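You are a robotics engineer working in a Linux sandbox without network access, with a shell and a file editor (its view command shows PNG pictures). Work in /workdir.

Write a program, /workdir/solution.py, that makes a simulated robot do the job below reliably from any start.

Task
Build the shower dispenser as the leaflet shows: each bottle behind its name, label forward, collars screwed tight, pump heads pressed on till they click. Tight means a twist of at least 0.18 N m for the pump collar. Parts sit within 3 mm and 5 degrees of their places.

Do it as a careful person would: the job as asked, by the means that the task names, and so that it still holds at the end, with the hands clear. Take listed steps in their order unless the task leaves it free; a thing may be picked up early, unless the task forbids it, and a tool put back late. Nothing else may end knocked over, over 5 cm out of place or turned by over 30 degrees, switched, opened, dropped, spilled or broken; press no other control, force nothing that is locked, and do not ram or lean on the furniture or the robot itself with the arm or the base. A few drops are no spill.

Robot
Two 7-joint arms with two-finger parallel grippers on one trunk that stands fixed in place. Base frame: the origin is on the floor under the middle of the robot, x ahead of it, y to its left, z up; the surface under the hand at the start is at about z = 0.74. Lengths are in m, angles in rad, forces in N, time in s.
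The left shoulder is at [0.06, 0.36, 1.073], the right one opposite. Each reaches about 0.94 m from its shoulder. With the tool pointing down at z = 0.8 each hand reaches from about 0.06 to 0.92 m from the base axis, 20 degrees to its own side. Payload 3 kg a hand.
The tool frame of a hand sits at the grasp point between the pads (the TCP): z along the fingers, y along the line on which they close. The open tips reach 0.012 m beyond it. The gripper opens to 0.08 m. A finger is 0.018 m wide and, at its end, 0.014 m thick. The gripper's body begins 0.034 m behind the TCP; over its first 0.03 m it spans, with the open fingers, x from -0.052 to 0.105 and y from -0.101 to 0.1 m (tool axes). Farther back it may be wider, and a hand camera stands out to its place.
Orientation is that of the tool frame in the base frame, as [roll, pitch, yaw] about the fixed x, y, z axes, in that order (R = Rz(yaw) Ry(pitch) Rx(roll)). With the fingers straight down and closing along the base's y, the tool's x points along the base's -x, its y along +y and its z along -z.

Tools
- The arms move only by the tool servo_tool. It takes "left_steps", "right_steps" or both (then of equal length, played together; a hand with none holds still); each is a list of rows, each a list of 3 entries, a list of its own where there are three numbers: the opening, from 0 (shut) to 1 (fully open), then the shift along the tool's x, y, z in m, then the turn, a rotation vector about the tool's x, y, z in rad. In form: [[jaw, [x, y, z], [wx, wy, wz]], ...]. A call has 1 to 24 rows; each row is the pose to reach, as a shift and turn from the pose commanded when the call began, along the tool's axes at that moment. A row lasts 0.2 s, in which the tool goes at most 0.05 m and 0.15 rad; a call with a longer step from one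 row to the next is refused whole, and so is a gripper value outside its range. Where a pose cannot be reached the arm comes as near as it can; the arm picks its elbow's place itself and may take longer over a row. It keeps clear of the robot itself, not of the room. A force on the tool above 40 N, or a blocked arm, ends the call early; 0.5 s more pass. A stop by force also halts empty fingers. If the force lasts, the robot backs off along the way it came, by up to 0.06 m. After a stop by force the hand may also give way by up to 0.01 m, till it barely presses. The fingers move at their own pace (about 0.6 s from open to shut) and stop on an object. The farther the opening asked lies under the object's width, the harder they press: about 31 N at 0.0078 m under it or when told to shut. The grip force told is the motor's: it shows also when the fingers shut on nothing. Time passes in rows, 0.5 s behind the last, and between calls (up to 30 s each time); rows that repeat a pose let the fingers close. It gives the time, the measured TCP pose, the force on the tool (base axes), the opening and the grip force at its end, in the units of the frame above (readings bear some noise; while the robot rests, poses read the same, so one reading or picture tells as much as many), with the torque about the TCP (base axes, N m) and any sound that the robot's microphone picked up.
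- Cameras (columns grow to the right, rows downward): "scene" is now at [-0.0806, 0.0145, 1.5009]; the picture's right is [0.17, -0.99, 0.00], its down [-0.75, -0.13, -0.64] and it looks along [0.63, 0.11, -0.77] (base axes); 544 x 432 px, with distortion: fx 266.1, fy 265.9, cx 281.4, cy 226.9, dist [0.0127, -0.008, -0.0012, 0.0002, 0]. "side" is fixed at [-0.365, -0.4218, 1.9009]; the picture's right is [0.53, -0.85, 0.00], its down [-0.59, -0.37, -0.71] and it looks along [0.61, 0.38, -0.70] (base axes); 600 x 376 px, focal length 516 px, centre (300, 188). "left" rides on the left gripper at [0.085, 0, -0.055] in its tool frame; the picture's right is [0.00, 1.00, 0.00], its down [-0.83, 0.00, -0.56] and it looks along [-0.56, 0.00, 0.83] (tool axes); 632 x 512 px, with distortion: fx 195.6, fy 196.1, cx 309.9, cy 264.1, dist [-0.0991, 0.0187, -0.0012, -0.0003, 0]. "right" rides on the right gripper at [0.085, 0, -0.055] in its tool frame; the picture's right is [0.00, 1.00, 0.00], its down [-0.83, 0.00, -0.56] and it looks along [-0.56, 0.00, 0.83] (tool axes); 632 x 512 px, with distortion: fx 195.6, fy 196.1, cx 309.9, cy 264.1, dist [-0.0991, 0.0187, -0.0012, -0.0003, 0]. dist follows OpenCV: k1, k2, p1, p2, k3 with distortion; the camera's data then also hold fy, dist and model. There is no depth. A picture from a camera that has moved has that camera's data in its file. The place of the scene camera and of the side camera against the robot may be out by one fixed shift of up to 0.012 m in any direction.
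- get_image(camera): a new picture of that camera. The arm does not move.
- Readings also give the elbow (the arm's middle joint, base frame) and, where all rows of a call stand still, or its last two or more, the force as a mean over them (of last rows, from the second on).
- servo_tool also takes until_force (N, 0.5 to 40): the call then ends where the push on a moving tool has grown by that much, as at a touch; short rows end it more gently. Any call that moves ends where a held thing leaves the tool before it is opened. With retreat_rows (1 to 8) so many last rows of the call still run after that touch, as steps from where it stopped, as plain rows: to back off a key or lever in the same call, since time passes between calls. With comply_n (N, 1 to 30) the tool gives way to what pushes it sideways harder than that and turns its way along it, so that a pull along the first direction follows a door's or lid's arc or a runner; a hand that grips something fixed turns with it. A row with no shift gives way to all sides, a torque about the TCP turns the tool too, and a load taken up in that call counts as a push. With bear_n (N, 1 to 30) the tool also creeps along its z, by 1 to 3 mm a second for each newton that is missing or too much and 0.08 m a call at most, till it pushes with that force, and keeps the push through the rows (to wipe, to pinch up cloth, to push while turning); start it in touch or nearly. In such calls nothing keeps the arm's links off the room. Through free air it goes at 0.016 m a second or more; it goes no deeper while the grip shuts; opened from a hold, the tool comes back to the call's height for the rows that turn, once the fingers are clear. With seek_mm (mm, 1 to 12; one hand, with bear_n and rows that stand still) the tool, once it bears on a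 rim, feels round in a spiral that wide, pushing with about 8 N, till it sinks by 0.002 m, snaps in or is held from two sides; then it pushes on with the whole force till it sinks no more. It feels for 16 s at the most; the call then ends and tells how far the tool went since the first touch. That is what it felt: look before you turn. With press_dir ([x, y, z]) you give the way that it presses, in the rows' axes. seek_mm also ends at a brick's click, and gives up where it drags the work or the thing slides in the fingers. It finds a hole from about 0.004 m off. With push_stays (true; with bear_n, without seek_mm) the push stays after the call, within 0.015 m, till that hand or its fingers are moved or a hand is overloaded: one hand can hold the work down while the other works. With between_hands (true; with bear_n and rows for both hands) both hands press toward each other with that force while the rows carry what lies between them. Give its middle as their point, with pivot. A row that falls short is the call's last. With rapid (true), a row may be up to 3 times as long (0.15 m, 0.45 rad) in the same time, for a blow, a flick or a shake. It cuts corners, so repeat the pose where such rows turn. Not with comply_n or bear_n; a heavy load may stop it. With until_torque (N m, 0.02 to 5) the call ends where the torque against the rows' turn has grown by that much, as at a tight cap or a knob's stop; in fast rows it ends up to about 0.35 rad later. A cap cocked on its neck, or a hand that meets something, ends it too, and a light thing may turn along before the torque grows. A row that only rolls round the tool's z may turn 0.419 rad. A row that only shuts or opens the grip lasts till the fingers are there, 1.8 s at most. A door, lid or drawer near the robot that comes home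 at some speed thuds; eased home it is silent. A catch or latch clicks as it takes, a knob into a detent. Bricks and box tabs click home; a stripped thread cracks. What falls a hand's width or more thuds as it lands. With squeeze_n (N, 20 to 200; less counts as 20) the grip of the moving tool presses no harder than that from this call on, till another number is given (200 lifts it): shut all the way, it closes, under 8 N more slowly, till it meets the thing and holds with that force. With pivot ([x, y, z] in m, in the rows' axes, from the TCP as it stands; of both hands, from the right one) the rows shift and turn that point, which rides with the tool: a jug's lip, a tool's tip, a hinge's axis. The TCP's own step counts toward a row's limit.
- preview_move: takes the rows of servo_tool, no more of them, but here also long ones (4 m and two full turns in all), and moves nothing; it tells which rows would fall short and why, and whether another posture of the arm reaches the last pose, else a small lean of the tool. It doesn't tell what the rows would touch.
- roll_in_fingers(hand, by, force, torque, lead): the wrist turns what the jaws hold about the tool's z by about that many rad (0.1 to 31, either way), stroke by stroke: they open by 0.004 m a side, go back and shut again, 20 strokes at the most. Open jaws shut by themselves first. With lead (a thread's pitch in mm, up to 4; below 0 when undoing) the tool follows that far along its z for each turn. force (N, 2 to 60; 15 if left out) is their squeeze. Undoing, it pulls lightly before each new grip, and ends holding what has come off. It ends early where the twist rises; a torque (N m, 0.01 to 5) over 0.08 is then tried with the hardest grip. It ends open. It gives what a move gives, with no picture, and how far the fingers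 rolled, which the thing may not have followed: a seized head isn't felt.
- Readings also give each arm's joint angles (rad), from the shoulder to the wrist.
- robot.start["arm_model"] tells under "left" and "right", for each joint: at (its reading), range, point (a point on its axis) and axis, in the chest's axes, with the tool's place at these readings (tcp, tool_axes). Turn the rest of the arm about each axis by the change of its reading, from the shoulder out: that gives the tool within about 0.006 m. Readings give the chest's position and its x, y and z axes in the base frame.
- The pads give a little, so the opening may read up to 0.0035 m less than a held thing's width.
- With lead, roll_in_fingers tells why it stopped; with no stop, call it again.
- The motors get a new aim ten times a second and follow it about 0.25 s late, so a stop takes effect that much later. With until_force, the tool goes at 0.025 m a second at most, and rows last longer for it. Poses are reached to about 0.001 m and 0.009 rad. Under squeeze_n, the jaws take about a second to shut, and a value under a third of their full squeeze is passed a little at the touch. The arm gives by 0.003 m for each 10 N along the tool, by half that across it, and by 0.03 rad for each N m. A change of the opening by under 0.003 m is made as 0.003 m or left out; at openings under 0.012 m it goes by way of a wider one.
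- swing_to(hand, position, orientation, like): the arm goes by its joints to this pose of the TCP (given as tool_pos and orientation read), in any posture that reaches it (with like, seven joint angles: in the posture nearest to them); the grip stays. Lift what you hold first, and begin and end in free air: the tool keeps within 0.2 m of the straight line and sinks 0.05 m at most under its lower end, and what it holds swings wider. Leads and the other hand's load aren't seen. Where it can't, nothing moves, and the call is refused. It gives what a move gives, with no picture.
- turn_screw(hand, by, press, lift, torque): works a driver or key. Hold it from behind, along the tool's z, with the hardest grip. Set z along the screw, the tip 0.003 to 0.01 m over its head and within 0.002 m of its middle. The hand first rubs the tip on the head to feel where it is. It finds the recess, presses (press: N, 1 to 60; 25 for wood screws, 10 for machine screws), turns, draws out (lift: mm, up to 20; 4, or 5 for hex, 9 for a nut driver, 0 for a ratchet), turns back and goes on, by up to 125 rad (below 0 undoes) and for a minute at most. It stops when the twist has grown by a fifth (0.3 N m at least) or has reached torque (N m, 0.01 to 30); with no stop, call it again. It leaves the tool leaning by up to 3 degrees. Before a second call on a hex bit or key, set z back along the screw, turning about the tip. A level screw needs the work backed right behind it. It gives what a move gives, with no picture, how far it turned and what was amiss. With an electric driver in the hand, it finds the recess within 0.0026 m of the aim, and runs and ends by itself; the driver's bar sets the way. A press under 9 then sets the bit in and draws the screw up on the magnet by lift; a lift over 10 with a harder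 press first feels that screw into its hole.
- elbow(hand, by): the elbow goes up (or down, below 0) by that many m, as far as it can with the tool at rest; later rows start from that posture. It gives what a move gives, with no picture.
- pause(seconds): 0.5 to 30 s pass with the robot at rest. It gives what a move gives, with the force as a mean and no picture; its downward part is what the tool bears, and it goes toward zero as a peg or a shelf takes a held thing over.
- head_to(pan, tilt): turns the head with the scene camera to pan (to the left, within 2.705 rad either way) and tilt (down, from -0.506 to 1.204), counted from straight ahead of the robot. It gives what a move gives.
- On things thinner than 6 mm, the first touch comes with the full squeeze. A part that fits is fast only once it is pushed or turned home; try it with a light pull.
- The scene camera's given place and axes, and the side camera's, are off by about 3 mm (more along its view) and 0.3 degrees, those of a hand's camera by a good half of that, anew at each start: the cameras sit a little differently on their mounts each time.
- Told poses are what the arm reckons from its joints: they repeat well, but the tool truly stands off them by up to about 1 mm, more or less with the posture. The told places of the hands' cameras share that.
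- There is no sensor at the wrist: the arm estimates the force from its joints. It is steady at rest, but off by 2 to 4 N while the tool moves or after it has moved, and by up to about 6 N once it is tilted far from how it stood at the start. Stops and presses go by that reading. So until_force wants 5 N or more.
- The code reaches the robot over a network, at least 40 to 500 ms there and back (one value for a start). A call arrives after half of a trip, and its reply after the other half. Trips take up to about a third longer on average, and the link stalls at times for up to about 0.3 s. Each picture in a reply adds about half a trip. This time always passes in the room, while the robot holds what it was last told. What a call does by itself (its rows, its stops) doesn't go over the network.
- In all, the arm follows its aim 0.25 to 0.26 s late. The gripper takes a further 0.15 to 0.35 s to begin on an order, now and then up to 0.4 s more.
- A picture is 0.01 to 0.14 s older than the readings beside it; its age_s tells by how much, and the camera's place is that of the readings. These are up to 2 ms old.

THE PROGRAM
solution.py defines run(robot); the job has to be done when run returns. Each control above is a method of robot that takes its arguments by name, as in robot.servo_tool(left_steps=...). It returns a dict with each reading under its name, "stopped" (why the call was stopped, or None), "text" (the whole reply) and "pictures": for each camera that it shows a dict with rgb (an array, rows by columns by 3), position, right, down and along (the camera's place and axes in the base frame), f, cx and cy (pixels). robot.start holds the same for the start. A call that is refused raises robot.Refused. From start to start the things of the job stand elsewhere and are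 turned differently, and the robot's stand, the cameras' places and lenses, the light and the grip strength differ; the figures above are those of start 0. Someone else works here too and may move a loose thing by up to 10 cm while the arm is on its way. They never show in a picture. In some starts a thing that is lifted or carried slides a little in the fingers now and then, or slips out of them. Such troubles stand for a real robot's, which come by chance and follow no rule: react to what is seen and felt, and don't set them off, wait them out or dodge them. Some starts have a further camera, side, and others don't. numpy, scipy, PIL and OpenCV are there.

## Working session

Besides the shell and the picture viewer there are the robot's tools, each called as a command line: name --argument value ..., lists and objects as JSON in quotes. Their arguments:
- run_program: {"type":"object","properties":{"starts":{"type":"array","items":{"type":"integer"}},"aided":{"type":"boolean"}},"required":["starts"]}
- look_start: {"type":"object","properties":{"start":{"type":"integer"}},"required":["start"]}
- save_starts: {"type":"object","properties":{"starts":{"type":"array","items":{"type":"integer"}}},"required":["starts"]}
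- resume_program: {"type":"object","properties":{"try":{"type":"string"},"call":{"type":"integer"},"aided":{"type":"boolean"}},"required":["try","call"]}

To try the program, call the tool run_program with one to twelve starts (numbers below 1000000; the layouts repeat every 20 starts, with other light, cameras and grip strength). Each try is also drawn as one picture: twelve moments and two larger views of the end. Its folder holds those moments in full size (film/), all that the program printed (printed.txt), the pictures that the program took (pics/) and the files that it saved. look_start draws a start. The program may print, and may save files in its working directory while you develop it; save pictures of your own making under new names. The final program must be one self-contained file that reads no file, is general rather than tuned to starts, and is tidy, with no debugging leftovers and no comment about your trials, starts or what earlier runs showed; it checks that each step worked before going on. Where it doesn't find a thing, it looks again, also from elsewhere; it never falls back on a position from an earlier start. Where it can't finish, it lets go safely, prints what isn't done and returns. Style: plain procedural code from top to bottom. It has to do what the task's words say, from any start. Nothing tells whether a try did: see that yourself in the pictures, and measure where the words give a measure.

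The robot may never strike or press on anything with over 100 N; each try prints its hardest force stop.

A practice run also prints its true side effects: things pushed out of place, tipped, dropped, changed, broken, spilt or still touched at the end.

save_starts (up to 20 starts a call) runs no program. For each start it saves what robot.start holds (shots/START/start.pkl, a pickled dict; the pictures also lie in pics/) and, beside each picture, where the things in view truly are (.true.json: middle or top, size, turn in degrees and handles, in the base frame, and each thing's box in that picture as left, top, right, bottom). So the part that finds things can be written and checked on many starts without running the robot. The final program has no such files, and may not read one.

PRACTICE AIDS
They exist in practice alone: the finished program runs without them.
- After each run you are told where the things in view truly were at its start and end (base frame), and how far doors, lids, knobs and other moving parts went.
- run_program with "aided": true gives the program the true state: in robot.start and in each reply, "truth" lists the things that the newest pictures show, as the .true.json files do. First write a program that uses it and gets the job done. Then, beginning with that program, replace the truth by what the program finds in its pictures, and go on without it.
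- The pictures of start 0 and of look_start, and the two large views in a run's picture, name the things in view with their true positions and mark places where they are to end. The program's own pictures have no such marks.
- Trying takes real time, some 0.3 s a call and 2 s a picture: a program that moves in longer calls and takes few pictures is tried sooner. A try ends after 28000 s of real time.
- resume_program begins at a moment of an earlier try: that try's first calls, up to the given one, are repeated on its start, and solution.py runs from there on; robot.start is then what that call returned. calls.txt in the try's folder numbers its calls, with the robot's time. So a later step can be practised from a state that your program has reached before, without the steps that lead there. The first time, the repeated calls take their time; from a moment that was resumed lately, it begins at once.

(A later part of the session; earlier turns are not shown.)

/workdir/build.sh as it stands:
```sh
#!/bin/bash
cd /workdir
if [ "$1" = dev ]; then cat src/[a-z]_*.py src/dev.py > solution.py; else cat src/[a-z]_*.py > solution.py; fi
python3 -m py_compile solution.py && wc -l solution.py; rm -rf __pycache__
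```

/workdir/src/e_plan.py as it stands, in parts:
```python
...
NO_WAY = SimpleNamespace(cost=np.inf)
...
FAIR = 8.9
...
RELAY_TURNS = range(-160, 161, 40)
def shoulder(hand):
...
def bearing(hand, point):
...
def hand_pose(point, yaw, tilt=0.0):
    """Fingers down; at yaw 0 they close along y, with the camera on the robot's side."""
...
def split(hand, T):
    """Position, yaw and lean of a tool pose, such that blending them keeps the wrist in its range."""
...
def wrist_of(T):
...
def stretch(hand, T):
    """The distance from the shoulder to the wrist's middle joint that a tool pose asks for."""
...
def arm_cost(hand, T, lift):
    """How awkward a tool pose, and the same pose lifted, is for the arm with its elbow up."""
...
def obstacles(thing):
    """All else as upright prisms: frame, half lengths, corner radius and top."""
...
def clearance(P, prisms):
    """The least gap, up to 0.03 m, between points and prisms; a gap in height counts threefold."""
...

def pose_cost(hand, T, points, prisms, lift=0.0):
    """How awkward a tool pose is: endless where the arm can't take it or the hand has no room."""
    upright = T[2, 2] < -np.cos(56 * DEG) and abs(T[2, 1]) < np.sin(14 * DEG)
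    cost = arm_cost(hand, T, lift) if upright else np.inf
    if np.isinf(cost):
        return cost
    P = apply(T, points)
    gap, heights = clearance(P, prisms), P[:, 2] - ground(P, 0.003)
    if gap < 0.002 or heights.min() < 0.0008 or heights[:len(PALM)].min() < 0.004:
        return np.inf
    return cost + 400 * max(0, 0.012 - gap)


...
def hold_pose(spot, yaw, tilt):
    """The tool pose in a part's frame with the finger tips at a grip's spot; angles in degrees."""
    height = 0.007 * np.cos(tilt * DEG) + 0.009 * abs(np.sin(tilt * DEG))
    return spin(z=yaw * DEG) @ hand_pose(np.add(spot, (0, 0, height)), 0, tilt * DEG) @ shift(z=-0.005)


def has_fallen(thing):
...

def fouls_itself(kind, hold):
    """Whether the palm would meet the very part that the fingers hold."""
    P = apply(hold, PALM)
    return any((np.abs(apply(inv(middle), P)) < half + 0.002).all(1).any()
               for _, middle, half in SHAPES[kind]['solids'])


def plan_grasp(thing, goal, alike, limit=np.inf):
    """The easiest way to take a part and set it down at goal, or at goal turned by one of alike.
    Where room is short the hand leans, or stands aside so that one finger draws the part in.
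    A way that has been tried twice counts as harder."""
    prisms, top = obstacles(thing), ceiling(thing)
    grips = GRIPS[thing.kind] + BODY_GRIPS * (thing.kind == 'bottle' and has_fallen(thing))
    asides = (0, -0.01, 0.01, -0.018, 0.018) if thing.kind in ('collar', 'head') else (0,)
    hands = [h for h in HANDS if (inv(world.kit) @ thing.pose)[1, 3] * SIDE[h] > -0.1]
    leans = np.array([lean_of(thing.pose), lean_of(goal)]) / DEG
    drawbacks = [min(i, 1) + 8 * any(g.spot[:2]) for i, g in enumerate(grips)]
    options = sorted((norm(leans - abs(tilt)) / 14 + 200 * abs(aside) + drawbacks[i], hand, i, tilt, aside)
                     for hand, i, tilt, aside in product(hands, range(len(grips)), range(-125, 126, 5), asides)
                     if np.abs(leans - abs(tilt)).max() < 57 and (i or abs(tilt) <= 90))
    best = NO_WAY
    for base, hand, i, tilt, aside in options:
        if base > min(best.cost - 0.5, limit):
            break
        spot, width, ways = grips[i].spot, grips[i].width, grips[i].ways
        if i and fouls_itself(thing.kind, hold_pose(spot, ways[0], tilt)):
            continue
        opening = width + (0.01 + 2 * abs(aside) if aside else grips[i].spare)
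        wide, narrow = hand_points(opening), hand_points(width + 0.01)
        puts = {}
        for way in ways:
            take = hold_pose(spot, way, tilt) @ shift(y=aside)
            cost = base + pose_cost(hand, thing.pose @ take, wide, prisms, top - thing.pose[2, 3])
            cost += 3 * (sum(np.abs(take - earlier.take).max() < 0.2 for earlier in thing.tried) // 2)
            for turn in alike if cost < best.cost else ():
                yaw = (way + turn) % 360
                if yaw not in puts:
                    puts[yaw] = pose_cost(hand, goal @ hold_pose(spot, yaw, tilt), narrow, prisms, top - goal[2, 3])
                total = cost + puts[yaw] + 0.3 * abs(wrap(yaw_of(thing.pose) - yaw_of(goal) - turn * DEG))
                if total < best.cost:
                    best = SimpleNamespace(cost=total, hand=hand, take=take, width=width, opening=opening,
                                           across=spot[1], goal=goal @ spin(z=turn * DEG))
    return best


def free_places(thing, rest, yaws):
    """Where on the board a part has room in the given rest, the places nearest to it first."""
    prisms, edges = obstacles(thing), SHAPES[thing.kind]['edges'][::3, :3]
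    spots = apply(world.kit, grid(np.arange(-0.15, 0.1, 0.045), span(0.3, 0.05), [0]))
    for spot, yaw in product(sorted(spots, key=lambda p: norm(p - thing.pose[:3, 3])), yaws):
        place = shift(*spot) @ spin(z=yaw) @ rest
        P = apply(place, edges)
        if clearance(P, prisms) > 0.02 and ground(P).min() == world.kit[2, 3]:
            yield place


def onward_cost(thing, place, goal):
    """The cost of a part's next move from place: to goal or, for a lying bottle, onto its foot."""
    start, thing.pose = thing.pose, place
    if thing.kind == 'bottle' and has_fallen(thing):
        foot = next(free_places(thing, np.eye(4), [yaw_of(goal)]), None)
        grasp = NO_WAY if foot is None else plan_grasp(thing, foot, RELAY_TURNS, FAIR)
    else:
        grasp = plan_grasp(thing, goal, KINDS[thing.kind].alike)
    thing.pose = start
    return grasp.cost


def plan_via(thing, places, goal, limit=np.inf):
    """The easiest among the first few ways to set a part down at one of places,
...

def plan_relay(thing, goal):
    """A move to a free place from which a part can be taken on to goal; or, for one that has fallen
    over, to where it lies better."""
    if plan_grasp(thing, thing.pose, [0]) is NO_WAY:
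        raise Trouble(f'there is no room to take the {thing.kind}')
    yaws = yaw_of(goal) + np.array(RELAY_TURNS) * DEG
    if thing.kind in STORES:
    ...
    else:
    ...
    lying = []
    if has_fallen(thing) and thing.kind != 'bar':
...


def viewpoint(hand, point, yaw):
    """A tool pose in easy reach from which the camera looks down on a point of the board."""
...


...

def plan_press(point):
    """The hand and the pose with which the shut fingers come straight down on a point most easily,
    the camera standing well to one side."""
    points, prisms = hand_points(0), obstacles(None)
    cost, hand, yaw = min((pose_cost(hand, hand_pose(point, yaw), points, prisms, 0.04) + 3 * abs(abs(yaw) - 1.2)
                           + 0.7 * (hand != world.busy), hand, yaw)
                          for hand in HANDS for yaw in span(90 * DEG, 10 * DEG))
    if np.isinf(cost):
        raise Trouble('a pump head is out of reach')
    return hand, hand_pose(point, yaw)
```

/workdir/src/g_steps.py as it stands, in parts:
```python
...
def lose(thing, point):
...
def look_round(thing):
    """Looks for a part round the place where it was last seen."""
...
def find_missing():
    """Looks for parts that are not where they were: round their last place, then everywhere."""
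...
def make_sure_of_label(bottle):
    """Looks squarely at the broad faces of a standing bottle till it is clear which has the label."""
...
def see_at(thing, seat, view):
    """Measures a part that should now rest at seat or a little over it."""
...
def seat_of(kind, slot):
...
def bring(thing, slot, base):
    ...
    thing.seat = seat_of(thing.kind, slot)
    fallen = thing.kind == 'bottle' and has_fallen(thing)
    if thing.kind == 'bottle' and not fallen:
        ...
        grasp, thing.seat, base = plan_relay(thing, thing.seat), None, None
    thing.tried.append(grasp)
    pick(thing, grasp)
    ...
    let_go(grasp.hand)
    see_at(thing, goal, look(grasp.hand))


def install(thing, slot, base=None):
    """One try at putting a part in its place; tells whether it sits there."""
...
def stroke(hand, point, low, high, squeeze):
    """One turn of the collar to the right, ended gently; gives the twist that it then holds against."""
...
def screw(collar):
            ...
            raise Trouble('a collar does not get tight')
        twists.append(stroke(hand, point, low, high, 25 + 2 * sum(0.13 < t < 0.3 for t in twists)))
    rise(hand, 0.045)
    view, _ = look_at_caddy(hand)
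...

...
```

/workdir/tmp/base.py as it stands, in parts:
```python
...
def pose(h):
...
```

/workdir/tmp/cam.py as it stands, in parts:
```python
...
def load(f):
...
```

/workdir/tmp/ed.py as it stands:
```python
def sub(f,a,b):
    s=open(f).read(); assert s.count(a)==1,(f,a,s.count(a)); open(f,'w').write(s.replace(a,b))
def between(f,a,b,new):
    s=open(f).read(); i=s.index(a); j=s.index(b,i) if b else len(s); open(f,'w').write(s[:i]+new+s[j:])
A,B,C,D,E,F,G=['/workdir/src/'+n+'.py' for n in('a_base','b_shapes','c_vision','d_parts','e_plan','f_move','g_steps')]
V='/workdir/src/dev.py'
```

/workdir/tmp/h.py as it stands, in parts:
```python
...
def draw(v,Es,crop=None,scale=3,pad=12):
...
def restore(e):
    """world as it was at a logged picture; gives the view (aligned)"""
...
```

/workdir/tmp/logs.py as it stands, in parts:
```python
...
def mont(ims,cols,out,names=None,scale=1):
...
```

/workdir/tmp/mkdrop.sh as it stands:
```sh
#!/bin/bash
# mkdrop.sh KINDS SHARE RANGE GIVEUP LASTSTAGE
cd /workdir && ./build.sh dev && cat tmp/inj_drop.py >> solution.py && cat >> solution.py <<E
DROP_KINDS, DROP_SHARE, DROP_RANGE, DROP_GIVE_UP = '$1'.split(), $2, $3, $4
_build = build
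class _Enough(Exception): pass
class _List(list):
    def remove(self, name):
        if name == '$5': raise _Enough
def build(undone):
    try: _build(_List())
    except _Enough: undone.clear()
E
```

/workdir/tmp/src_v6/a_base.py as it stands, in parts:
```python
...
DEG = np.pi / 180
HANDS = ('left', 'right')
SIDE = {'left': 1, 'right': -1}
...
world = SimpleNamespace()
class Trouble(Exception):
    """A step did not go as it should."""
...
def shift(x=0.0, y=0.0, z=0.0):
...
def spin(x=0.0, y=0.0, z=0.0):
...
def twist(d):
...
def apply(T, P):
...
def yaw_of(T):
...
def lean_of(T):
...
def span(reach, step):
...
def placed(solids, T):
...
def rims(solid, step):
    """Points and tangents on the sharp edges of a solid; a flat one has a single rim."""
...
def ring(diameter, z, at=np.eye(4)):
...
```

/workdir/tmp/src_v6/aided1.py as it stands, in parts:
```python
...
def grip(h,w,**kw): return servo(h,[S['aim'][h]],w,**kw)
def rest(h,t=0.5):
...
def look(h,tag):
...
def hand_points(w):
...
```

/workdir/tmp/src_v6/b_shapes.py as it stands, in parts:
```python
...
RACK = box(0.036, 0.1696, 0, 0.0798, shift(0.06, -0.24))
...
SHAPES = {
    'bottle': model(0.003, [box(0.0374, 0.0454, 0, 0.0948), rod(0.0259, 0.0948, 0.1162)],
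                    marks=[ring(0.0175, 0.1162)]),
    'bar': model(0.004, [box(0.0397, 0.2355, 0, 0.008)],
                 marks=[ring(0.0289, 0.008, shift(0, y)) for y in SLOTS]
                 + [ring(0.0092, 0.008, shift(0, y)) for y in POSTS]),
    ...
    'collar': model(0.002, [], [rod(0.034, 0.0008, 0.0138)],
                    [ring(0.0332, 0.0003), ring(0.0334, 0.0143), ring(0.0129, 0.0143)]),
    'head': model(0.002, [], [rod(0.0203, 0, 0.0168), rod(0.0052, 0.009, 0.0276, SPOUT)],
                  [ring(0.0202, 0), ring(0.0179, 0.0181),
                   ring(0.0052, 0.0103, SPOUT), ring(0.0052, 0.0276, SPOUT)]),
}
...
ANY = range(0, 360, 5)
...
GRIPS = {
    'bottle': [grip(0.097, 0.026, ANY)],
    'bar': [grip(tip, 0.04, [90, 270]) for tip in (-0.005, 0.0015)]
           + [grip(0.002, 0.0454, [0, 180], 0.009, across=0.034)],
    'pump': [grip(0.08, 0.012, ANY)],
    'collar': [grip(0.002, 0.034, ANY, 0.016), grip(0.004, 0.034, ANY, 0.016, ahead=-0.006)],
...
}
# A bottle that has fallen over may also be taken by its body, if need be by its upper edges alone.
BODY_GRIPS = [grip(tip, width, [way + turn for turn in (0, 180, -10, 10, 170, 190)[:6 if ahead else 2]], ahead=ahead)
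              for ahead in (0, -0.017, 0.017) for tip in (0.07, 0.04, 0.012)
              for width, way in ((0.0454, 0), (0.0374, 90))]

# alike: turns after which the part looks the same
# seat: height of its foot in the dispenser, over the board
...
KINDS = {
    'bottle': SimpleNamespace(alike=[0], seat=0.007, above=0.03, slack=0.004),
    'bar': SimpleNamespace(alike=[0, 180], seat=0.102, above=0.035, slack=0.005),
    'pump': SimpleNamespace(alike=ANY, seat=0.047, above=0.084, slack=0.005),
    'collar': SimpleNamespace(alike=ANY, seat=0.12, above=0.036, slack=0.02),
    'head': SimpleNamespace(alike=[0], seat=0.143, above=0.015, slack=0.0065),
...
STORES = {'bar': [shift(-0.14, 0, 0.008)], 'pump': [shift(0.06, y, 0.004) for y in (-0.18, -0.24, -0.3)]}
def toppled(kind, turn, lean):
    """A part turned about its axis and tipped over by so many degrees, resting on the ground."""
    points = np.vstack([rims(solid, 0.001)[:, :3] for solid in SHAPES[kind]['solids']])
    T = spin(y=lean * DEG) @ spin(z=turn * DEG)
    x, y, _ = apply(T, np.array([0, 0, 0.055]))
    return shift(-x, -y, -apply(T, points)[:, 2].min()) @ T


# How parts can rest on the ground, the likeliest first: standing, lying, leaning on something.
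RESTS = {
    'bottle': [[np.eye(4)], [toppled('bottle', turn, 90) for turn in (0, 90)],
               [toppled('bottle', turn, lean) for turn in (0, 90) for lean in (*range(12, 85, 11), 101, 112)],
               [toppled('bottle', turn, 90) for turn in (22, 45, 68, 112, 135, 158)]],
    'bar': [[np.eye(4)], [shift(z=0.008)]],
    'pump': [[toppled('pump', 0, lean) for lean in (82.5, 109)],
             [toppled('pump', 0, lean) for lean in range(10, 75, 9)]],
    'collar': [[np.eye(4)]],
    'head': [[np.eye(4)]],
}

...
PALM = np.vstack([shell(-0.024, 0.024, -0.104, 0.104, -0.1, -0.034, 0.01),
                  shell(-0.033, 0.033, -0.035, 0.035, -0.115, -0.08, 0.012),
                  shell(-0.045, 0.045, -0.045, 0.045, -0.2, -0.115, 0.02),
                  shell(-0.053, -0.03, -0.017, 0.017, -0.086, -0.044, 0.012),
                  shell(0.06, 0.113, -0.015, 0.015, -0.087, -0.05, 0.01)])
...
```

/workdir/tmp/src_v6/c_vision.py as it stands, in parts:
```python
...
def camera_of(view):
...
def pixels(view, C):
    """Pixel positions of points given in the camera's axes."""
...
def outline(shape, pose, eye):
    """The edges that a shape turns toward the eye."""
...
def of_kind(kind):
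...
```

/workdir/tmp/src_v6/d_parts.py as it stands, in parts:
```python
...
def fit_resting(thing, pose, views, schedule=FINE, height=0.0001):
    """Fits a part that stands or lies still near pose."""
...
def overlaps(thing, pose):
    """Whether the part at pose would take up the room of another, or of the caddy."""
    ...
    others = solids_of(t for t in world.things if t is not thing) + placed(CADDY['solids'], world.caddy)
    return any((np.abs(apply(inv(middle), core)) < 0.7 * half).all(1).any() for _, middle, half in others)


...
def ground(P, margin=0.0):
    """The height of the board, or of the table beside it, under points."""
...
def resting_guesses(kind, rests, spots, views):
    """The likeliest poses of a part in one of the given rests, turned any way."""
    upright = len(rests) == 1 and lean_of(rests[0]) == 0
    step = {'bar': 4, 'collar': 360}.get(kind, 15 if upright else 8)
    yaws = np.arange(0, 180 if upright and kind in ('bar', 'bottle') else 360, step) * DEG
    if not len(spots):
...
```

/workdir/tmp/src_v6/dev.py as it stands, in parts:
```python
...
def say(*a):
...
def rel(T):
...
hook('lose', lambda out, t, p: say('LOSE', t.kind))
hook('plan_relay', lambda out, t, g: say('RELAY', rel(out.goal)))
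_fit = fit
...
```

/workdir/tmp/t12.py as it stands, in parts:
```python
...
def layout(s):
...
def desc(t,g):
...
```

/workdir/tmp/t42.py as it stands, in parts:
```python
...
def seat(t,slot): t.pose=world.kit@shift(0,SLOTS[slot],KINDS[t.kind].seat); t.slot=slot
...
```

```bash
cd /workdir && rm -rf tmp/src_v7 && cp -r src tmp/src_v7 && cd tmp && cat > e60.py <<'EOF'
from ed import *
sub(B,"""[ring(0.0332, 0.0003), ring(0.0334, 0.0143), ring(0.0129, 0.0143)]),""","""[ring(0.0332, 0.0003), ring(0.0334, 0.0143), ring(0.0129, 0.0143), ring(0.027, 0.0003)]),""")
sub(B,"""[ring(0.0202, 0), ring(0.0179, 0.0181),
""","""[ring(0.0202, 0), ring(0.0075, 0), ring(0.0179, 0.0181),
""")
between(B,"# A bottle that has fallen over may also","# alike: turns",'''# A bottle that has fallen over may also be taken by its body, if need be by its upper edges alone;
# a collar or a head by its foot, which leaves the fingers room to tip it.
FALLEN_GRIPS = {
    'bottle': [grip(tip, width, [way + turn for turn in (0, 180, -10, 10, 170, 190)[:6 if ahead else 2]], ahead=ahead)
               for ahead in (0, -0.017, 0.017) for tip in (0.07, 0.04, 0.012)
               for width, way in ((0.0454, 0), (0.0374, 90))],
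    'collar': [grip(-0.01, 0.034, ANY, 0.016)],
    'head': [grip(-0.009, 0.0204, ANY, 0.016, ahead) for ahead in (-0.003, 0.003)],
}

''')
between(B,"    points = np.vstack([rims(solid, 0.001)","    return shift(-x, -y",'''    points = np.vstack([rims(solid, 0.001) for solid in SHAPES[kind]['solids']] + [SHAPES[kind]['edges']])[:, :3]
    T = spin(y=lean * DEG) @ spin(z=turn * DEG)
    x, y, _ = T[:3, 2] * points[:, 2].max() / 2
''')
sub(B,"""    'collar': [[np.eye(4)]],
    'head': [[np.eye(4)]],
""","""    'collar': [[np.eye(4)], [toppled('collar', 0, 180)], [toppled('collar', 0, 90)]],
    'head': [[np.eye(4)], [toppled('head', 0, 180)], [toppled('head', turn, 90) for turn in (-106, 106, 0)]],
""")
sub(B,"standing, lying, leaning on something.","standing, upside down, lying, leaning on something.")
sub(D,"""    upright = len(rests) == 1 and lean_of(rests[0]) == 0
    step = {'bar': 4, 'collar': 360}.get(kind, 15 if upright else 8)
""","""    upright = abs(rests[0][2, 2]) > 0.999
    step = {'bar': 4, 'collar': 360}.get(kind, 15) if upright else 8
""")
sub(D,"""    \"\"\"Whether the part at pose would take up the room of another, or of the caddy.\"\"\"""","""    \"\"\"Whether the part at pose would take up the room of another, of the caddy or of the pumps' rack.\"\"\"""")
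sub(D,"""    return any((np.abs(apply(inv(middle), core)) < 0.7 * half).all(1).any() for _, middle, half in others)
""","""    others += placed([RACK] * (thing.kind != 'pump'), world.kit)
    return any((np.abs(apply(inv(middle), core)) < np.maximum(0.7 * half, half - 0.006)).all(1).any()
               for _, middle, half in others)
""")
sub(E,"height = 0.007 * np.cos(tilt * DEG) +","height = 0.007 * abs(np.cos(tilt * DEG)) +")
sub(E,'''def fouls_itself''','''def must_stand_up(thing):
    """Whether a part has to be set on its foot before it can go to its seat."""
    return thing.kind in FALLEN_GRIPS and has_fallen(thing)


def fouls_itself''')
sub(E,"""    grips = GRIPS[thing.kind] + BODY_GRIPS * (thing.kind == 'bottle' and has_fallen(thing))
""","""    grips = GRIPS[thing.kind] + (FALLEN_GRIPS[thing.kind] if must_stand_up(thing) else [])
    # The fingers reach beyond the foot of a head that they set upright, so they let it go just over the board.
    let_go_at = shift(z=0.0105 * (thing.kind == 'head' and has_fallen(thing) and lean_of(goal) < DEG)) @ goal
""")
sub(E,"8 * any(g.spot[:2])","8 * (norm(g.spot[:2]) > 0.004)")
sub(E,"range(-125, 126, 5)","range(-180, 180, 5)")
sub(E,"""                    puts[yaw] = pose_cost(hand, goal @ hold_pose(spot, yaw, tilt), narrow, prisms, top - goal[2, 3])
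""","""                    put = let_go_at @ hold_pose(spot, yaw, tilt)
                    puts[yaw] = pose_cost(hand, put, narrow, prisms, top - goal[2, 3])
""")
sub(E,"or, for a lying bottle, onto its foot","or, for one that has fallen over, onto its foot")
sub(E,"""    if thing.kind == 'bottle' and has_fallen(thing):
        foot""","""    if must_stand_up(thing):
        foot""")
between(E,"def plan_relay","def viewpoint",'''def lying_rests(thing):
    """The rests in which a part that has fallen over can be laid down."""
    if lean_of(thing.pose) > 150 * DEG:
        return RESTS[thing.kind][-1]
    roll = np.arctan2(thing.pose[2, 1], -thing.pose[2, 0]) / DEG
    return [toppled(thing.kind, roll, 82.5 if thing.kind == 'pump' else 90)]


def plan_relay(thing, goal):
    """A move to a free place from which a part can be taken on to goal; or, for one that has fallen
    over, to where it lies better."""
    if plan_grasp(thing, thing.pose, [0]) is NO_WAY:
        return NO_WAY
    yaws = yaw_of(goal) + np.array(RELAY_TURNS) * DEG
    if thing.kind in STORES:
        standing = [world.kit @ store for store in STORES[thing.kind] if not overlaps(thing, world.kit @ store)]
    else:
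        standing = list(islice(free_places(thing, [np.eye(4)], [0] if thing.kind == 'collar' else yaws), 90))
    lying = []
    if has_fallen(thing) and thing.kind != 'bar':
        lying = [place for place in free_places(thing, lying_rests(thing), yaws)
                 if all(np.abs(place - earlier.goal).max() > 0.06 for earlier in thing.tried)]
    routes = (standing, goal, FAIR), (lying, goal, FAIR), (standing, goal), (lying, goal), (lying, None)
    return next((grasp for grasp in (plan_via(thing, *route) for route in routes) if grasp is not NO_WAY), NO_WAY)


''')
sub(E,'''def free_places(thing, rest, yaws):
    """Where on the board a part has room in the given rest, the places nearest to it first."""''','''def free_places(thing, rests, yaws):
    """Where on the board a part has room in one of the given rests, the places nearest to it first."""''')
sub(E,"for spot, yaw in product(sorted(spots, key=lambda p: norm(p - thing.pose[:3, 3])), yaws):","for spot, yaw, rest in product(sorted(spots, key=lambda p: norm(p - thing.pose[:3, 3])), yaws, rests):")
sub(E,"free_places(thing, np.eye(4), [yaw_of(goal)])","free_places(thing, [np.eye(4)], [yaw_of(goal)])")
between(E,"def plan_press",None,'''def plan_press(point):
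    """The hand and the pose with which the shut fingers come straight down on a point most easily,
    the camera standing well to one side. At the end of its reach the hand leans toward its shoulder."""
    points, prisms = hand_points(0), obstacles(None)
    options = []
    for hand, yaw, lean in product(HANDS, span(90 * DEG, 10 * DEG), (0, 2, 5, 10)):
        axis = apply(spin(z=bearing(hand, point)), np.array([0, -lean * DEG, 0]))
        T = shift(*point) @ spin(*axis) @ hand_pose((0, 0, 0), yaw)
        cost = pose_cost(hand, T, points, prisms, 0.04) + 3 * abs(abs(yaw) - 1.2) + 0.7 * (hand != world.busy) + lean
        options.append((cost, hand, T))
    cost, hand, T = min(options, key=lambda option: option[0])
    if np.isinf(cost):
        raise Trouble('a pump head is out of reach')
    return hand, T
''')
between(G,"    fallen = thing.kind == 'bottle' and has_fallen(thing)","    thing.tried.append(grasp)",'''    if thing.kind == 'bottle' and not has_fallen(thing):
        make_sure_of_label(thing)
    grasp = NO_WAY if must_stand_up(thing) else plan_grasp(thing, thing.seat, KINDS[thing.kind].alike)
    if grasp is NO_WAY:
        grasp, thing.seat, base = plan_relay(thing, thing.seat), None, None
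    if grasp is NO_WAY:
        lose(thing, thing.pose[:3, 3])
        raise Trouble(f'there is no way to take the {thing.kind}')
''')
sub(G,"""        twists.append(stroke(hand, point, low, high, 25 + 2 * sum(0.13 < t < 0.3 for t in twists)))
""","""        slips = sum(now < 0.3 and max(before, now) > 0.13 for before, now in zip(twists, twists[1:]))
        twists.append(stroke(hand, point, low, high, 25 + 2 * slips))
""")
sub(V,"say('RELAY', rel(out.goal))","say('RELAY', rel(getattr(out, 'goal', None)))")
EOF
python3 e60.py && cat > t52.py <<'EOF'
from h import *
L=load('046_start1017'); P=[e for e in L if 'pic' in e]
R=[e for e in P if 'look_round' in e['tag']]
views=[restore(e) for e in R[:2]]
th=[t for t in world.things if t.pose is None][0]
import h; h.views_from=lambda *a: views
t0=time.time(); look_round(th); print(inv(world.kit)@th.pose, fit_resting(th,th.pose,views)[1:],time.time()-t0)
ims=[]
for v in views:
    p=th.pose
    u=pixels(v,apply(inv(camera_of(v)),p[:3,3])); u=np.clip(u,30,[632-30,512-30]).astype(int)
    ims.append(draw(v,[outline(SHAPES['head'],p,camera_of(v)[:3,3])],crop=np.r_[u-30,u+30],scale=6))
mont(ims,4,'m2.png')
from t12 import desc
goal=seat_of('head',0)
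for i in range(5):
    t0=time.time()
    g=NO_WAY if must_stand_up(th) else plan_grasp(th,goal,[0])
    if g is not NO_WAY: print('direct',desc(th,g)); break
    g=plan_relay(th,goal); print(desc(th,g),(inv(world.kit)@g.goal)[:3,3],lean_of(g.goal)/DEG,time.time()-t0); th.pose=g.goal; th.tried.append(g)
EOF
python3 t52.py
```

```text
Still running in the background as job /tmp/bash_jobs.1000/1737ddc3b972 (pid 9621).
```

View /workdir/tmp/m2.png

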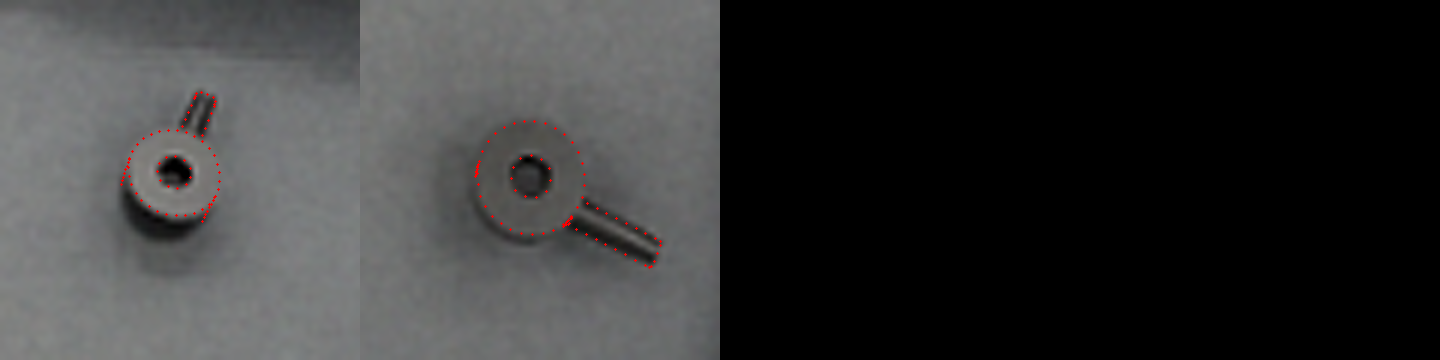

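```bash
kill -- -$(cat /tmp/bash_jobs.1000/1737ddc3b972/pid); cd /workdir/tmp && cat > t53.py <<'EOF'
from t12 import *
layout(17)
for k in ('bottle','pump','collar'):
    for i,t in enumerate(of_kind(k)): t.pose=seat_of(k,i); t.slot=i
of_kind('bar')[0].pose=seat_of('bar',1)
for i,t in enumerate(of_kind('head')): t.pose=seat_of('head',i); t.slot=i
th=of_kind('head')[0]; th.slot=None
th.pose=world.kit@shift(-.035,-.251)@spin(z=-13*DEG)@RESTS['head'][1][0]
goal=seat_of('head',0)
t0=time.time(); g=plan_grasp(th,th.pose,[0]); print(desc(th,g),time.time()-t0)
yaws = yaw_of(goal) + np.array(RELAY_TURNS) * DEG
t0=time.time(); ly=list(free_places(th,lying_rests(th),yaws)); print(len(ly),time.time()-t0)
for p in ly[:27]:
    t0=time.time(); c=onward_cost(th,p,goal); t1=time.time(); g=plan_grasp(th,p,[0],FAIR); print(round(np.arctan2(p[1,2],p[0,2])/DEG),'%.1f %.1fs'%(c,t1-t0),desc(th,g),'%.1fs'%(time.time()-t1),flush=True)
EOF
timeout 250 python3 t53.py
```

```text
r1t180 0.026304006576538086
1255 0.9077935218811035
-160 inf 0.1s NONE 1.7s
-160 inf 0.1s NONE 1.6s
-160 inf 0.1s NONE 1.6s
-120 inf 0.1s NONE 1.6s
-120 inf 0.1s NONE 1.6s
-120 inf 0.1s NONE 1.6s
-80 inf 0.1s NONE 1.6s
-80 inf 0.1s NONE 1.7s
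-80 inf 0.1s NONE 1.6s
-40 inf 0.2s NONE 1.6s
-40 inf 0.2s NONE 1.7s
-40 inf 0.2s NONE 1.6s
0 inf 0.3s NONE 1.6s
0 inf 0.3s NONE 1.6s
0 inf 0.4s NONE 1.6s
40 inf 0.2s NONE 1.6s
40 inf 0.2s NONE 1.6s
40 inf 0.3s NONE 1.6s
80 inf 0.2s NONE 1.7s
80 inf 0.2s NONE 1.6s
80 inf 0.3s NONE 1.6s
120 inf 0.1s NONE 1.6s
120 inf 0.1s NONE 1.6s
120 inf 0.1s NONE 1.6s
160 inf 0.1s NONE 1.6s
160 inf 0.1s NONE 1.6s
160 inf 0.1s NONE 1.4s
```

```bash
cd /workdir/tmp && cat > e61.py <<'EOF'
from ed import *
sub(E,"""    # The fingers reach beyond the foot of a head that they set upright, so they let it go just over the board.
    let_go_at = shift(z=0.0105 * (thing.kind == 'head' and has_fallen(thing) and lean_of(goal) < DEG)) @ goal
""","")
sub(E,"if thing.kind in ('collar', 'head') else (0,)","if thing.kind in SMALL and not has_fallen(thing) else (0,)")
sub(E,'''def plan_grasp(''','''def short_of(thing, goal, hold):
    """The tool pose in which a part is let go at goal. So near the board, the hand can't lean far enough
    to tip a small part all the way: that is let go a little early, and settles by itself."""
    T = goal @ hold
    if thing.kind in SMALL and lean_of(thing.pose) > lean_of(goal) + 60 * DEG:
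        return shift(z=0.0105) @ T @ spin(y=-np.sign(T[2, 0]) * SMALL[thing.kind] * DEG)
    return T


def plan_grasp(''')
sub(E,"put = let_go_at @ hold_pose(spot, yaw, tilt)","put = short_of(thing, goal, hold_pose(spot, yaw, tilt))")
sub(E,"""                    best = SimpleNamespace(cost=total, hand=hand, take=take, width=width, opening=opening,
                                           across=spot[1], goal=goal @ spin(z=turn * DEG))
""","""                    end = short_of(thing, goal, hold_pose(spot, yaw, tilt)) @ inv(hold_pose(spot, way, tilt))
                    best = SimpleNamespace(cost=total, hand=hand, take=take, width=width, opening=opening,
                                           across=spot[1], goal=end)
""")
sub(B,"""
# alike: turns""","""# The small parts, each with the degrees that it is sure to tip on by itself.
SMALL = {'collar': 10, 'head': 18}

# alike: turns""")
sub(G,"""    see_at(thing, goal, look(grasp.hand))


def install""","""    if tipped:
        lose(thing, goal[:3, 3])
        find_missing()
    else:
        see_at(thing, goal, look(grasp.hand))


def install""")
sub(G,"""    thing.tried.append(grasp)
""","""    thing.tried.append(grasp)
    tipped = thing.kind in SMALL and has_fallen(thing)
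""")
EOF
python3 e61.py; timeout 250 python3 t53.py
```

```text
r1t180 0.02169322967529297
1255 0.8929023742675781
-160 inf 0.1s NONE 0.6s
-160 inf 0.0s NONE 0.5s
-160 inf 0.0s NONE 0.5s
-120 inf 0.0s NONE 0.5s
-120 inf 0.0s NONE 0.5s
-120 inf 0.0s NONE 0.6s
-80 inf 0.0s NONE 0.5s
-80 inf 0.0s NONE 0.5s
-80 inf 0.0s NONE 0.6s
-40 inf 0.1s NONE 0.5s
-40 inf 0.1s NONE 0.5s
-40 inf 0.1s NONE 0.5s
0 inf 0.1s NONE 0.6s
0 inf 0.1s NONE 0.6s
0 inf 0.1s NONE 0.5s
40 inf 0.1s NONE 0.6s
40 inf 0.1s NONE 0.5s
40 inf 0.1s NONE 0.5s
80 inf 0.1s NONE 0.5s
80 inf 0.1s NONE 0.5s
80 inf 0.1s NONE 0.6s
120 inf 0.0s NONE 0.5s
120 inf 0.0s NONE 0.5s
120 inf 0.0s NONE 0.5s
160 inf 0.0s NONE 0.5s
160 inf 0.0s NONE 0.5s
160 inf 0.0s NONE 0.5s
```

```bash
cd /workdir/tmp && sed '/^for p in ly/,$d' t53.py > t54.py && cat >> t54.py <<'EOF'
print((inv(world.kit)@ly[0])[:3,3])
pr=obstacles(th); pts=hand_points(.036)
for g in FALLEN_GRIPS['head']:
  for tilt in (-155,-150,-145,-140,-135,-130,130,135,140,145,150):
    Ts=[th.pose@hold_pose(g.spot,w,tilt) for w in ANY]
    P=apply(Ts[0],pts); hh=P[:,2]-world.kit[2,3]
    print(g.spot,tilt,fouls_itself('head',hold_pose(g.spot,0,tilt)),sum(np.isfinite(pose_cost('right',T,pts,pr,.17)) for T in Ts),'palm %.1f fing %.1f'%(hh[:len(PALM)].min()*1000,hh[len(PALM):].min()*1000),end=' | ')
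    for p in ly[12:13]:
        Ts=[short_of(th,p,hold_pose(g.spot,w,tilt)) for w in ANY]
        T=min(Ts,key=lambda T:T[2,2]); P=apply(T,pts); hh=P[:,2]-world.kit[2,3]
        print('t %.0f palm %.1f fing %.1f'%(np.arcsin(T[2,0])/DEG,hh[:len(PALM)].min()*1000,hh[len(PALM):].min()*1000),arm_cost('right',T,.17),pose_cost('right',T,pts,pr,.17))
EOF
python3 t54.py
```

```text
r1t180 0.022593021392822266
1255 0.9303467273712158
[-0.01 -0.25  0.01]
(-0.003, 0.0, -0.009) -155 False 0 palm 39.0 fing 6.8 | t -47 palm -23.0 fing 10.4 inf inf
(-0.003, 0.0, -0.009) -150 False 0 palm 32.5 fing 6.0 | t -42 palm -12.6 fing 10.6 inf inf
(-0.003, 0.0, -0.009) -145 False 0 palm 25.9 fing 5.3 | t -37 palm -1.8 fing 11.0 inf inf
(-0.003, 0.0, -0.009) -140 False 0 palm 19.4 fing 4.8 | t -32 palm 9.1 fing 11.4 inf inf
(-0.003, 0.0, -0.009) -135 False 0 palm 13.0 fing 4.5 | t -27 palm 20.2 fing 11.8 inf inf
(-0.003, 0.0, -0.009) -130 False 0 palm 6.6 fing 4.3 | t -22 palm 31.2 fing 12.4 inf inf
(-0.003, 0.0, -0.009) 130 False 0 palm -35.5 fing 4.3 | t 22 palm 42.1 fing 6.4 inf inf
(-0.003, 0.0, -0.009) 135 False 0 palm -25.2 fing 4.5 | t 27 palm 36.0 fing 5.8 inf inf
(-0.003, 0.0, -0.009) 140 False 0 palm -14.5 fing 4.8 | t 32 palm 29.8 fing 5.4 inf inf
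(-0.003, 0.0, -0.009) 145 False 0 palm -3.6 fing 5.3 | t 37 palm 23.5 fing 5.0 inf inf
(-0.003, 0.0, -0.009) 150 False 0 palm 7.7 fing 6.0 | t 42 palm 17.1 fing 4.6 inf inf
(0.003, 0.0, -0.009) -155 False 0 palm 39.0 fing 6.8 | t -47 palm -29.0 fing 4.4 inf inf
(0.003, 0.0, -0.009) -150 False 0 palm 32.5 fing 6.0 | t -42 palm -18.6 fing 4.6 inf inf
(0.003, 0.0, -0.009) -145 False 0 palm 25.9 fing 5.3 | t -37 palm -7.8 fing 5.0 inf inf
(0.003, 0.0, -0.009) -140 False 0 palm 19.4 fing 4.8 | t -32 palm 3.1 fing 5.4 inf inf
(0.003, 0.0, -0.009) -135 False 0 palm 13.0 fing 4.5 | t -27 palm 14.2 fing 5.8 inf inf
(0.003, 0.0, -0.009) -130 False 0 palm 6.6 fing 4.3 | t -22 palm 25.2 fing 6.4 inf inf
(0.003, 0.0, -0.009) 130 False 0 palm -35.5 fing 4.3 | t 22 palm 48.1 fing 12.4 inf inf
(0.003, 0.0, -0.009) 135 False 0 palm -25.2 fing 4.5 | t 27 palm 42.0 fing 11.8 inf inf
(0.003, 0.0, -0.009) 140 False 0 palm -14.5 fing 4.8 | t 32 palm 35.8 fing 11.4 inf inf
(0.003, 0.0, -0.009) 145 False 0 palm -3.6 fing 5.3 | t 37 palm 29.5 fing 11.0 inf inf
(0.003, 0.0, -0.009) 150 False 0 palm 7.7 fing 6.0 | t 42 palm 23.1 fing 10.6 inf inf
```

```bash
cd /workdir/tmp && sed '/^for p in ly/,$d' t53.py > t54.py && cat >> t54.py <<'EOF'
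pr=obstacles(th); pts=hand_points(.036)
print(world.kit[:3,3],g.take)
for w in range(0,360,30):
    T=th.pose@hold_pose((-0.003,0.,-0.009),w,-140); hand='right'
    heading = bearing(hand, wrist_of(T))
    out, _, up = apply(spin(z=-heading), wrist_of(T) - shoulder(hand))
    forward, sideways, down = apply(spin(z=-heading), T[:3, 2])
    bend = (np.arctan2(out - 0.088, -up) - np.arctan2(forward, -down) - np.interp(stretch(hand, T), (0.3, 0.5, 0.7), (1.16, 0.92, 0.45)))
    roll = SIDE[hand] * (split(hand, T)[3] - heading)
    print(w,T[:3,3],T[:3,2],'st %.3f bend %.2f side %.2f roll %.0f'%(stretch(hand,T),bend,sideways,roll/DEG),arm_cost(hand,T,.17),clearance(apply(T,pts),pr))
EOF
python3 t54.py
```

```text
r1t180 0.022893905639648438
1255 0.9556012153625488
[0.61 0.   0.75] [[ 0.88  0.47  0.   -0.  ]
 [-0.47  0.88 -0.    0.  ]
 [-0.    0.    1.    0.  ]
 [ 0.    0.    0.    1.  ]]
0 [ 0.58 -0.25  0.77] [-0.63  0.14 -0.77] st 0.592 bend 1.29 side 0.22 roll 20 0.36694839289535947 0.0
30 [ 0.58 -0.26  0.77] [-0.47  0.44 -0.77] st 0.549 bend 1.04 side 0.45 roll 44 0.6835891786913275 0.0
60 [ 0.58 -0.26  0.77] [-0.19  0.61 -0.77] st 0.486 bend 0.61 side 0.61 roll 71 inf 0.0
90 [ 0.57 -0.26  0.77] [ 0.14  0.63 -0.77] st 0.423 bend 0.07 side 0.63 roll 100 inf 0.0
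120 [ 0.57 -0.26  0.77] [ 0.44  0.47 -0.77] st 0.383 bend -0.42 side 0.46 roll -226 inf 0.008638734848312549
150 [ 0.57 -0.25  0.77] [ 0.61  0.19 -0.77] st 0.377 bend -0.64 side 0.08 roll -187 inf 0.03
180 [ 0.57 -0.25  0.77] [ 0.63 -0.14 -0.77] st 0.378 bend -0.53 side -0.35 roll -147 inf 0.029247643825026863
210 [ 0.57 -0.25  0.77] [ 0.47 -0.44 -0.77] st 0.405 bend -0.12 side -0.60 roll -111 inf 0.0041607143952278
240 [ 0.57 -0.25  0.77] [ 0.19 -0.61 -0.77] st 0.464 bend 0.44 side -0.63 roll -80 inf 0.0
270 [ 0.58 -0.24  0.77] [-0.14 -0.63 -0.77] st 0.529 bend 0.92 side -0.51 roll -53 0.6170490730634812 0.0
300 [ 0.58 -0.25  0.77] [-0.44 -0.47 -0.77] st 0.581 bend 1.23 side -0.30 roll -28 0.31858384951462543 0.0
330 [ 0.58 -0.25  0.77] [-0.61 -0.19 -0.77] st 0.604 bend 1.35 side -0.04 roll -4 0.1108284773590299 0.0
```

```bash
cd /workdir/tmp && cat > e62.py <<'EOF'
from ed import *
between(E,"def onward_cost","def plan_via",'''def next_rests(thing):
    """The rests that a part can be set down in on its way: on its foot or, if it is upside down, on its side."""
    return RESTS[thing.kind][-1] if lean_of(thing.pose) > 150 * DEG else [np.eye(4)]


def onward_cost(thing, place, goal):
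    """The cost of a part's next move from place: to goal or, for one that has fallen over, to its next rest."""
    start, thing.pose = thing.pose, place
    if must_stand_up(thing):
        foot = next(free_places(thing, next_rests(thing), [yaw_of(goal)]), None)
        grasp = NO_WAY if foot is None else plan_grasp(thing, foot, RELAY_TURNS, FAIR)
    else:
        grasp = plan_grasp(thing, goal, KINDS[thing.kind].alike)
    thing.pose = start
    return grasp.cost


''')
between(E,"def lying_rests","def plan_relay","")
between(E,"        standing = list(islice(free_places(thing, [np.eye(4)]","    routes = ",'''        rests = next_rests(thing)
        is_plain_ring = thing.kind == 'collar' and lean_of(rests[0]) == 0
        standing = list(islice(free_places(thing, rests, [0] if is_plain_ring else yaws), 90 * len(rests)))
    lying = []
    if has_fallen(thing) and thing.kind != 'bar':
        roll = np.arctan2(thing.pose[2, 1], -thing.pose[2, 0]) / DEG
        lean = 82.5 if thing.kind == 'pump' else 180 if lean_of(thing.pose) > 150 * DEG else 90
        lying = [place for place in free_places(thing, [toppled(thing.kind, roll, lean)], yaws)
                 if all(np.abs(place - earlier.goal).max() > 0.06 for earlier in thing.tried)]
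''')
EOF
python3 e62.py; cat > t55.py <<'EOF'
from t12 import *
N=int(sys.argv[1]); rng=np.random.default_rng(int(sys.argv[2]))
only=eval(sys.argv[3]) if len(sys.argv)>3 else None
bad=0
for i in range(N):
    s=(i*7+int(sys.argv[2]))%20; layout(s); kind=('collar','head')[rng.integers(2)]; done=rng.integers(3)
    for k in ('bottle','pump','collar','head'):
        for j,t in enumerate(of_kind(k)):
            if k==kind and j>=done: break
            t.pose=seat_of(k,2-j); t.slot=2-j
        if k==kind: break
    of_kind('bar')[0].pose=seat_of('bar',1)
    t=of_kind(kind)[done]; slot=2-done; goal=seat_of(kind,slot)
    f=0 if rng.uniform()<.4 else rng.uniform()
    p=t.pose[:3,3]*(1-f)+f*goal[:3,3]
    rs=RESTS[kind][int(os.environ.get('REST',rng.integers(1,3)))]; rest=rs[rng.integers(len(rs))]
    PTS=SHAPES[kind]['edges'][:,:3]
    for _ in range(3000):
        a,r=rng.uniform(0,6.28),rng.uniform(.0,.1)
        pose=shift(p[0]+r*np.cos(a),p[1]+r*np.sin(a),.752)@spin(z=rng.uniform(0,6.28))@rest
        if ground(apply(pose,np.array([[0,0,.01]])),-.005)[0]>.75 and clearance(apply(pose,PTS),obstacles(t))>0.0005: break
    else: continue
    if only and i not in only: continue
    t.pose=pose; R=inv(world.kit)@pose; out=[]; t0=time.time()
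    for _ in range(8):
        g=NO_WAY if must_stand_up(t) else plan_grasp(t,goal,KINDS[kind].alike)
        if g is not NO_WAY: out.append(desc(t,g)); break
        g=plan_relay(t,goal)
        if g is NO_WAY: out.append('BAD'); break
        out.append('R'+desc(t,g)); t.tried.append(g)
        T=g.goal; l=lean_of(T); want=round(l/(90*DEG))*90*DEG
        if abs(l-want)>.01:
            ax=np.cross([0,0,1],T[:3,2]); ax/=norm(ax); T=shift(*T[:3,3])@spin(*ax*(want-l))@shift(*-T[:3,3])@T
            T=shift(z=.752-apply(T,PTS)[:,2].min())@T
        t.pose=T@twist(rng.normal(0,1,6)*0)
    else: out.append('BAD loop')
    bad+='BAD' in out[-1]
    if 'BAD' in out[-1] or not os.environ.get('QUIET'): print(i,'kit',world.kit[:2,3],kind,done,(R[:2,3]*1000).round(),'lean',round(lean_of(R)/DEG),*out,'%.0fs'%(time.time()-t0),flush=True)
print('bad',bad)
EOF
(timeout 500 python3 t55.py 20 1 > o1.txt &) ; timeout 500 python3 t55.py 20 2 > o2.txt; cat o1.txt o2.txt
```

```text
0 kit [0.61 0.15] collar 1 [ -45. -161.] lean 90 BAD 1s
0 kit [0.76 0.05] head 0 [ -65. -142.] lean 180 Rr9t175 Rr16t135 Rr13t45 r6t20 260s
```

```bash
cd /workdir/tmp && pkill -f t55.py; sed '/^for p in ly/,$d' t53.py > t54.py && cat >> t54.py <<'EOF'
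import cProfile,pstats
pr=cProfile.Profile(); pr.enable()
for p in ly[:9]: plan_grasp(th,p,[0]); onward_cost(th,p,goal)
pr.disable(); pstats.Stats(pr).sort_stats('cumtime').print_stats(16)
EOF
python3 t54.py | cut -c1-140 | tail -22
```

```text
r1t180 0.02158975601196289Traceback (most recent call last):
  File "/workdir/tmp/t54.py", line 12, in <module>
    t0=time.time(); ly=list(free_places(th,lying_rests(th),yaws)); print(len(ly),time.time()-t0)
                                           ^^^^^^^^^^^
NameError: name 'lying_rests' is not defined
```

```bash
cd /workdir/tmp && sed -i 's/lying_rests/next_rests/' t53.py t54.py; python3 t54.py | cut -c1-140 | tail -22
```

```text
   Ordered by: cumulative time
   List reduced from 146 to 16 due to restriction <16>

   ncalls  tottime  percall  cumtime  percall filename:lineno(function)
       18    0.147    0.008    7.120    0.396 /workdir/src/e_plan.py:163(plan_grasp)
    29880    0.105    0.000    6.577    0.000 /workdir/src/e_plan.py:113(pose_cost)
     4404    2.833    0.001    3.074    0.001 /workdir/src/e_plan.py:101(clearance)
    16524    0.290    0.000    3.040    0.000 /workdir/src/e_plan.py:66(arm_cost)
    16524    0.208    0.000    1.665    0.000 /workdir/src/e_plan.py:31(split)
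    77625    0.111    0.000    0.698    0.000 /workdir/src/a_base.py:41(spin)
        9    0.000    0.000    0.501    0.056 /workdir/src/e_plan.py:219(onward_cost)
    77625    0.405    0.000    0.405    0.000 {Rodrigues}
    49572    0.248    0.000    0.370    0.000 /workdir/src/e_plan.py:48(stretch)
     4404    0.097    0.000    0.301    0.000 /workdir/src/d_parts.py:108(ground)
    76311    0.277    0.000    0.277    0.000 {method 'reduce' of 'numpy.ufunc' objects}
    64674    0.248    0.000    0.248    0.000 /workdir/src/a_base.py:55(apply)
```

```bash
cd /workdir/tmp && cat > e63.py <<'EOF'
from ed import *
sub(E,'''def pose_cost(''','''def points_down(T):
    """Whether a tool pose leans no more than the hand can near the board, and hardly to the side."""
    return T[2, 2] < -np.cos(56 * DEG) and abs(T[2, 1]) < np.sin(14 * DEG)


def pose_cost(''')
sub(E,"""    upright = T[2, 2] < -np.cos(56 * DEG) and abs(T[2, 1]) < np.sin(14 * DEG)
    cost = arm_cost(hand, T, lift) if upright else np.inf
""","""    cost = arm_cost(hand, T, lift) if points_down(T) else np.inf
""")
sub(E,"""        for way in ways:
            take =""","""        for way in ways:
            if not any(points_down(goal @ hold_pose(spot, (way + turn) % 360, tilt)) for turn in alike):
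                continue
            take =""")
sub(E,"""    options = sorted((norm(leans - abs(tilt)) / 14 + 200 * abs(aside) + drawbacks[i], hand, i, tilt, aside)
                     for hand, i, tilt, aside in product(hands, range(len(grips)), range(-180, 180, 5), asides)
                     if np.abs(leans - abs(tilt)).max() < 57 and (i or abs(tilt) <= 90))
""","""    tilts = [tilt for tilt in range(-180, 180, 5) if np.abs(leans - abs(tilt)).max() < 57]
    options = sorted((norm(leans - abs(tilt)) / 14 + 200 * abs(aside) + drawbacks[i], hand, i, tilt, aside)
                     for hand, i, tilt, aside in product(hands, range(len(grips)), tilts, asides)
                     if i or abs(tilt) <= 90)
""")
EOF
python3 e63.py; (timeout 550 python3 t55.py 20 1 > o1.txt &) ; timeout 550 python3 t55.py 20 2 > o2.txt; cat o1.txt o2.txt
```

```text
0 kit [0.61 0.15] collar 1 [ -45. -161.] lean 90 BAD 1s
0 kit [0.76 0.05] head 0 [ -65. -142.] lean 180 Rr9t175 Rr16t135 Rr13t45 r6t20 221s
```

```bash
cd /workdir/tmp && pkill -f t55.py; cat > hk.py <<'EOF'
import h,time
_pv=h.plan_via; _pg=h.plan_grasp; _oc=h.onward_cost
S={}
def pg(*a):
    t0=time.time(); r=_pg(*a); k=('in' if S.get('in') else 'pg',r is h.NO_WAY); S[k]=[x+y for x,y in zip(S.get(k,(0,0)),(1,time.time()-t0))]; return r
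def oc(*a):
    S['in']=1; t0=time.time(); r=_oc(*a); S['in']=0; S['oc']=S.get('oc',0)+time.time()-t0; return r
def pv(t,pl,*a):
    S.clear(); t0=time.time(); r=_pv(t,pl,*a); print('  via',len(pl),len(a),'%.1f %.0fs'%(r.cost,time.time()-t0),{k:h.np.round(v,1) for k,v in S.items()},flush=True); return r
h.plan_via=pv; h.plan_grasp=pg; h.onward_cost=oc
EOF
sed -i 's/^from t12 import \*/from t12 import *\nif os.environ.get("HK"): import hk/' t55.py; (HK=1 timeout 200 python3 t55.py 2 1 > o1.txt &) ; HK=1 timeout 200 python3 t55.py 1 2 > o2.txt; cat o1.txt o2.txt; uptime
```

```text
0 kit [0.61 0.15] collar 1 [ -45. -161.] lean 90 BAD 1s
  via 270 2 inf 26s {'in': np.int64(0), ('in', True): array([254.,  22.]), 'oc': np.float64(24.7), ('in', False): array([16. ,  2.2]), ('pg', True): array([16. ,  1.1])}
  via 270 2 inf 21s {'in': np.int64(0), ('in', True): array([246. ,  16.8]), 'oc': np.float64(20.4), ('in', False): array([24. ,  3.1]), ('pg', True): array([24. ,  0.7])}
  via 385 2 8.9 53s {'in': np.int64(0), ('in', True): array([48. , 17.5]), 'oc': np.float64(32.4), ('in', False): array([25. , 14.7]), ('pg', False): array([25. , 21.1])}
  via 270 2 15.9 24s {'in': np.int64(0), ('in', True): array([246. ,  18.3]), 'oc': np.float64(21.9), ('in', False): array([24. ,  3.1]), ('pg', True): array([8. , 0.3]), ('pg', False): array([16.,  2.])}
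 07:37:38 up 10:22,  0 users,  load average: 2.04, 2.00, 1.70
```

```bash
cd /workdir && bash tmp/mkdrop.sh 'collar head' 1.0 '(0.0,0.7)' 3 none && cat >> solution.py <<'EOF'
_persist_n = [0]
_plan_relay2 = plan_relay
def plan_relay(thing, goal):
    t0 = time.process_time()
    g = _plan_relay2(thing, goal)
    say('NOTE relay cpu %.0f' % (time.process_time() - t0))
    _persist_n[0] += g is NO_WAY
    if _persist_n[0] >= 2 or len(thing.tried) > 9:
        raise RuntimeError('no way')
    return g
EOF
cd tmp; nohup python3 t55.py 20 1 > o1.txt 2>&1 &
```

```text
1853 solution.py
```

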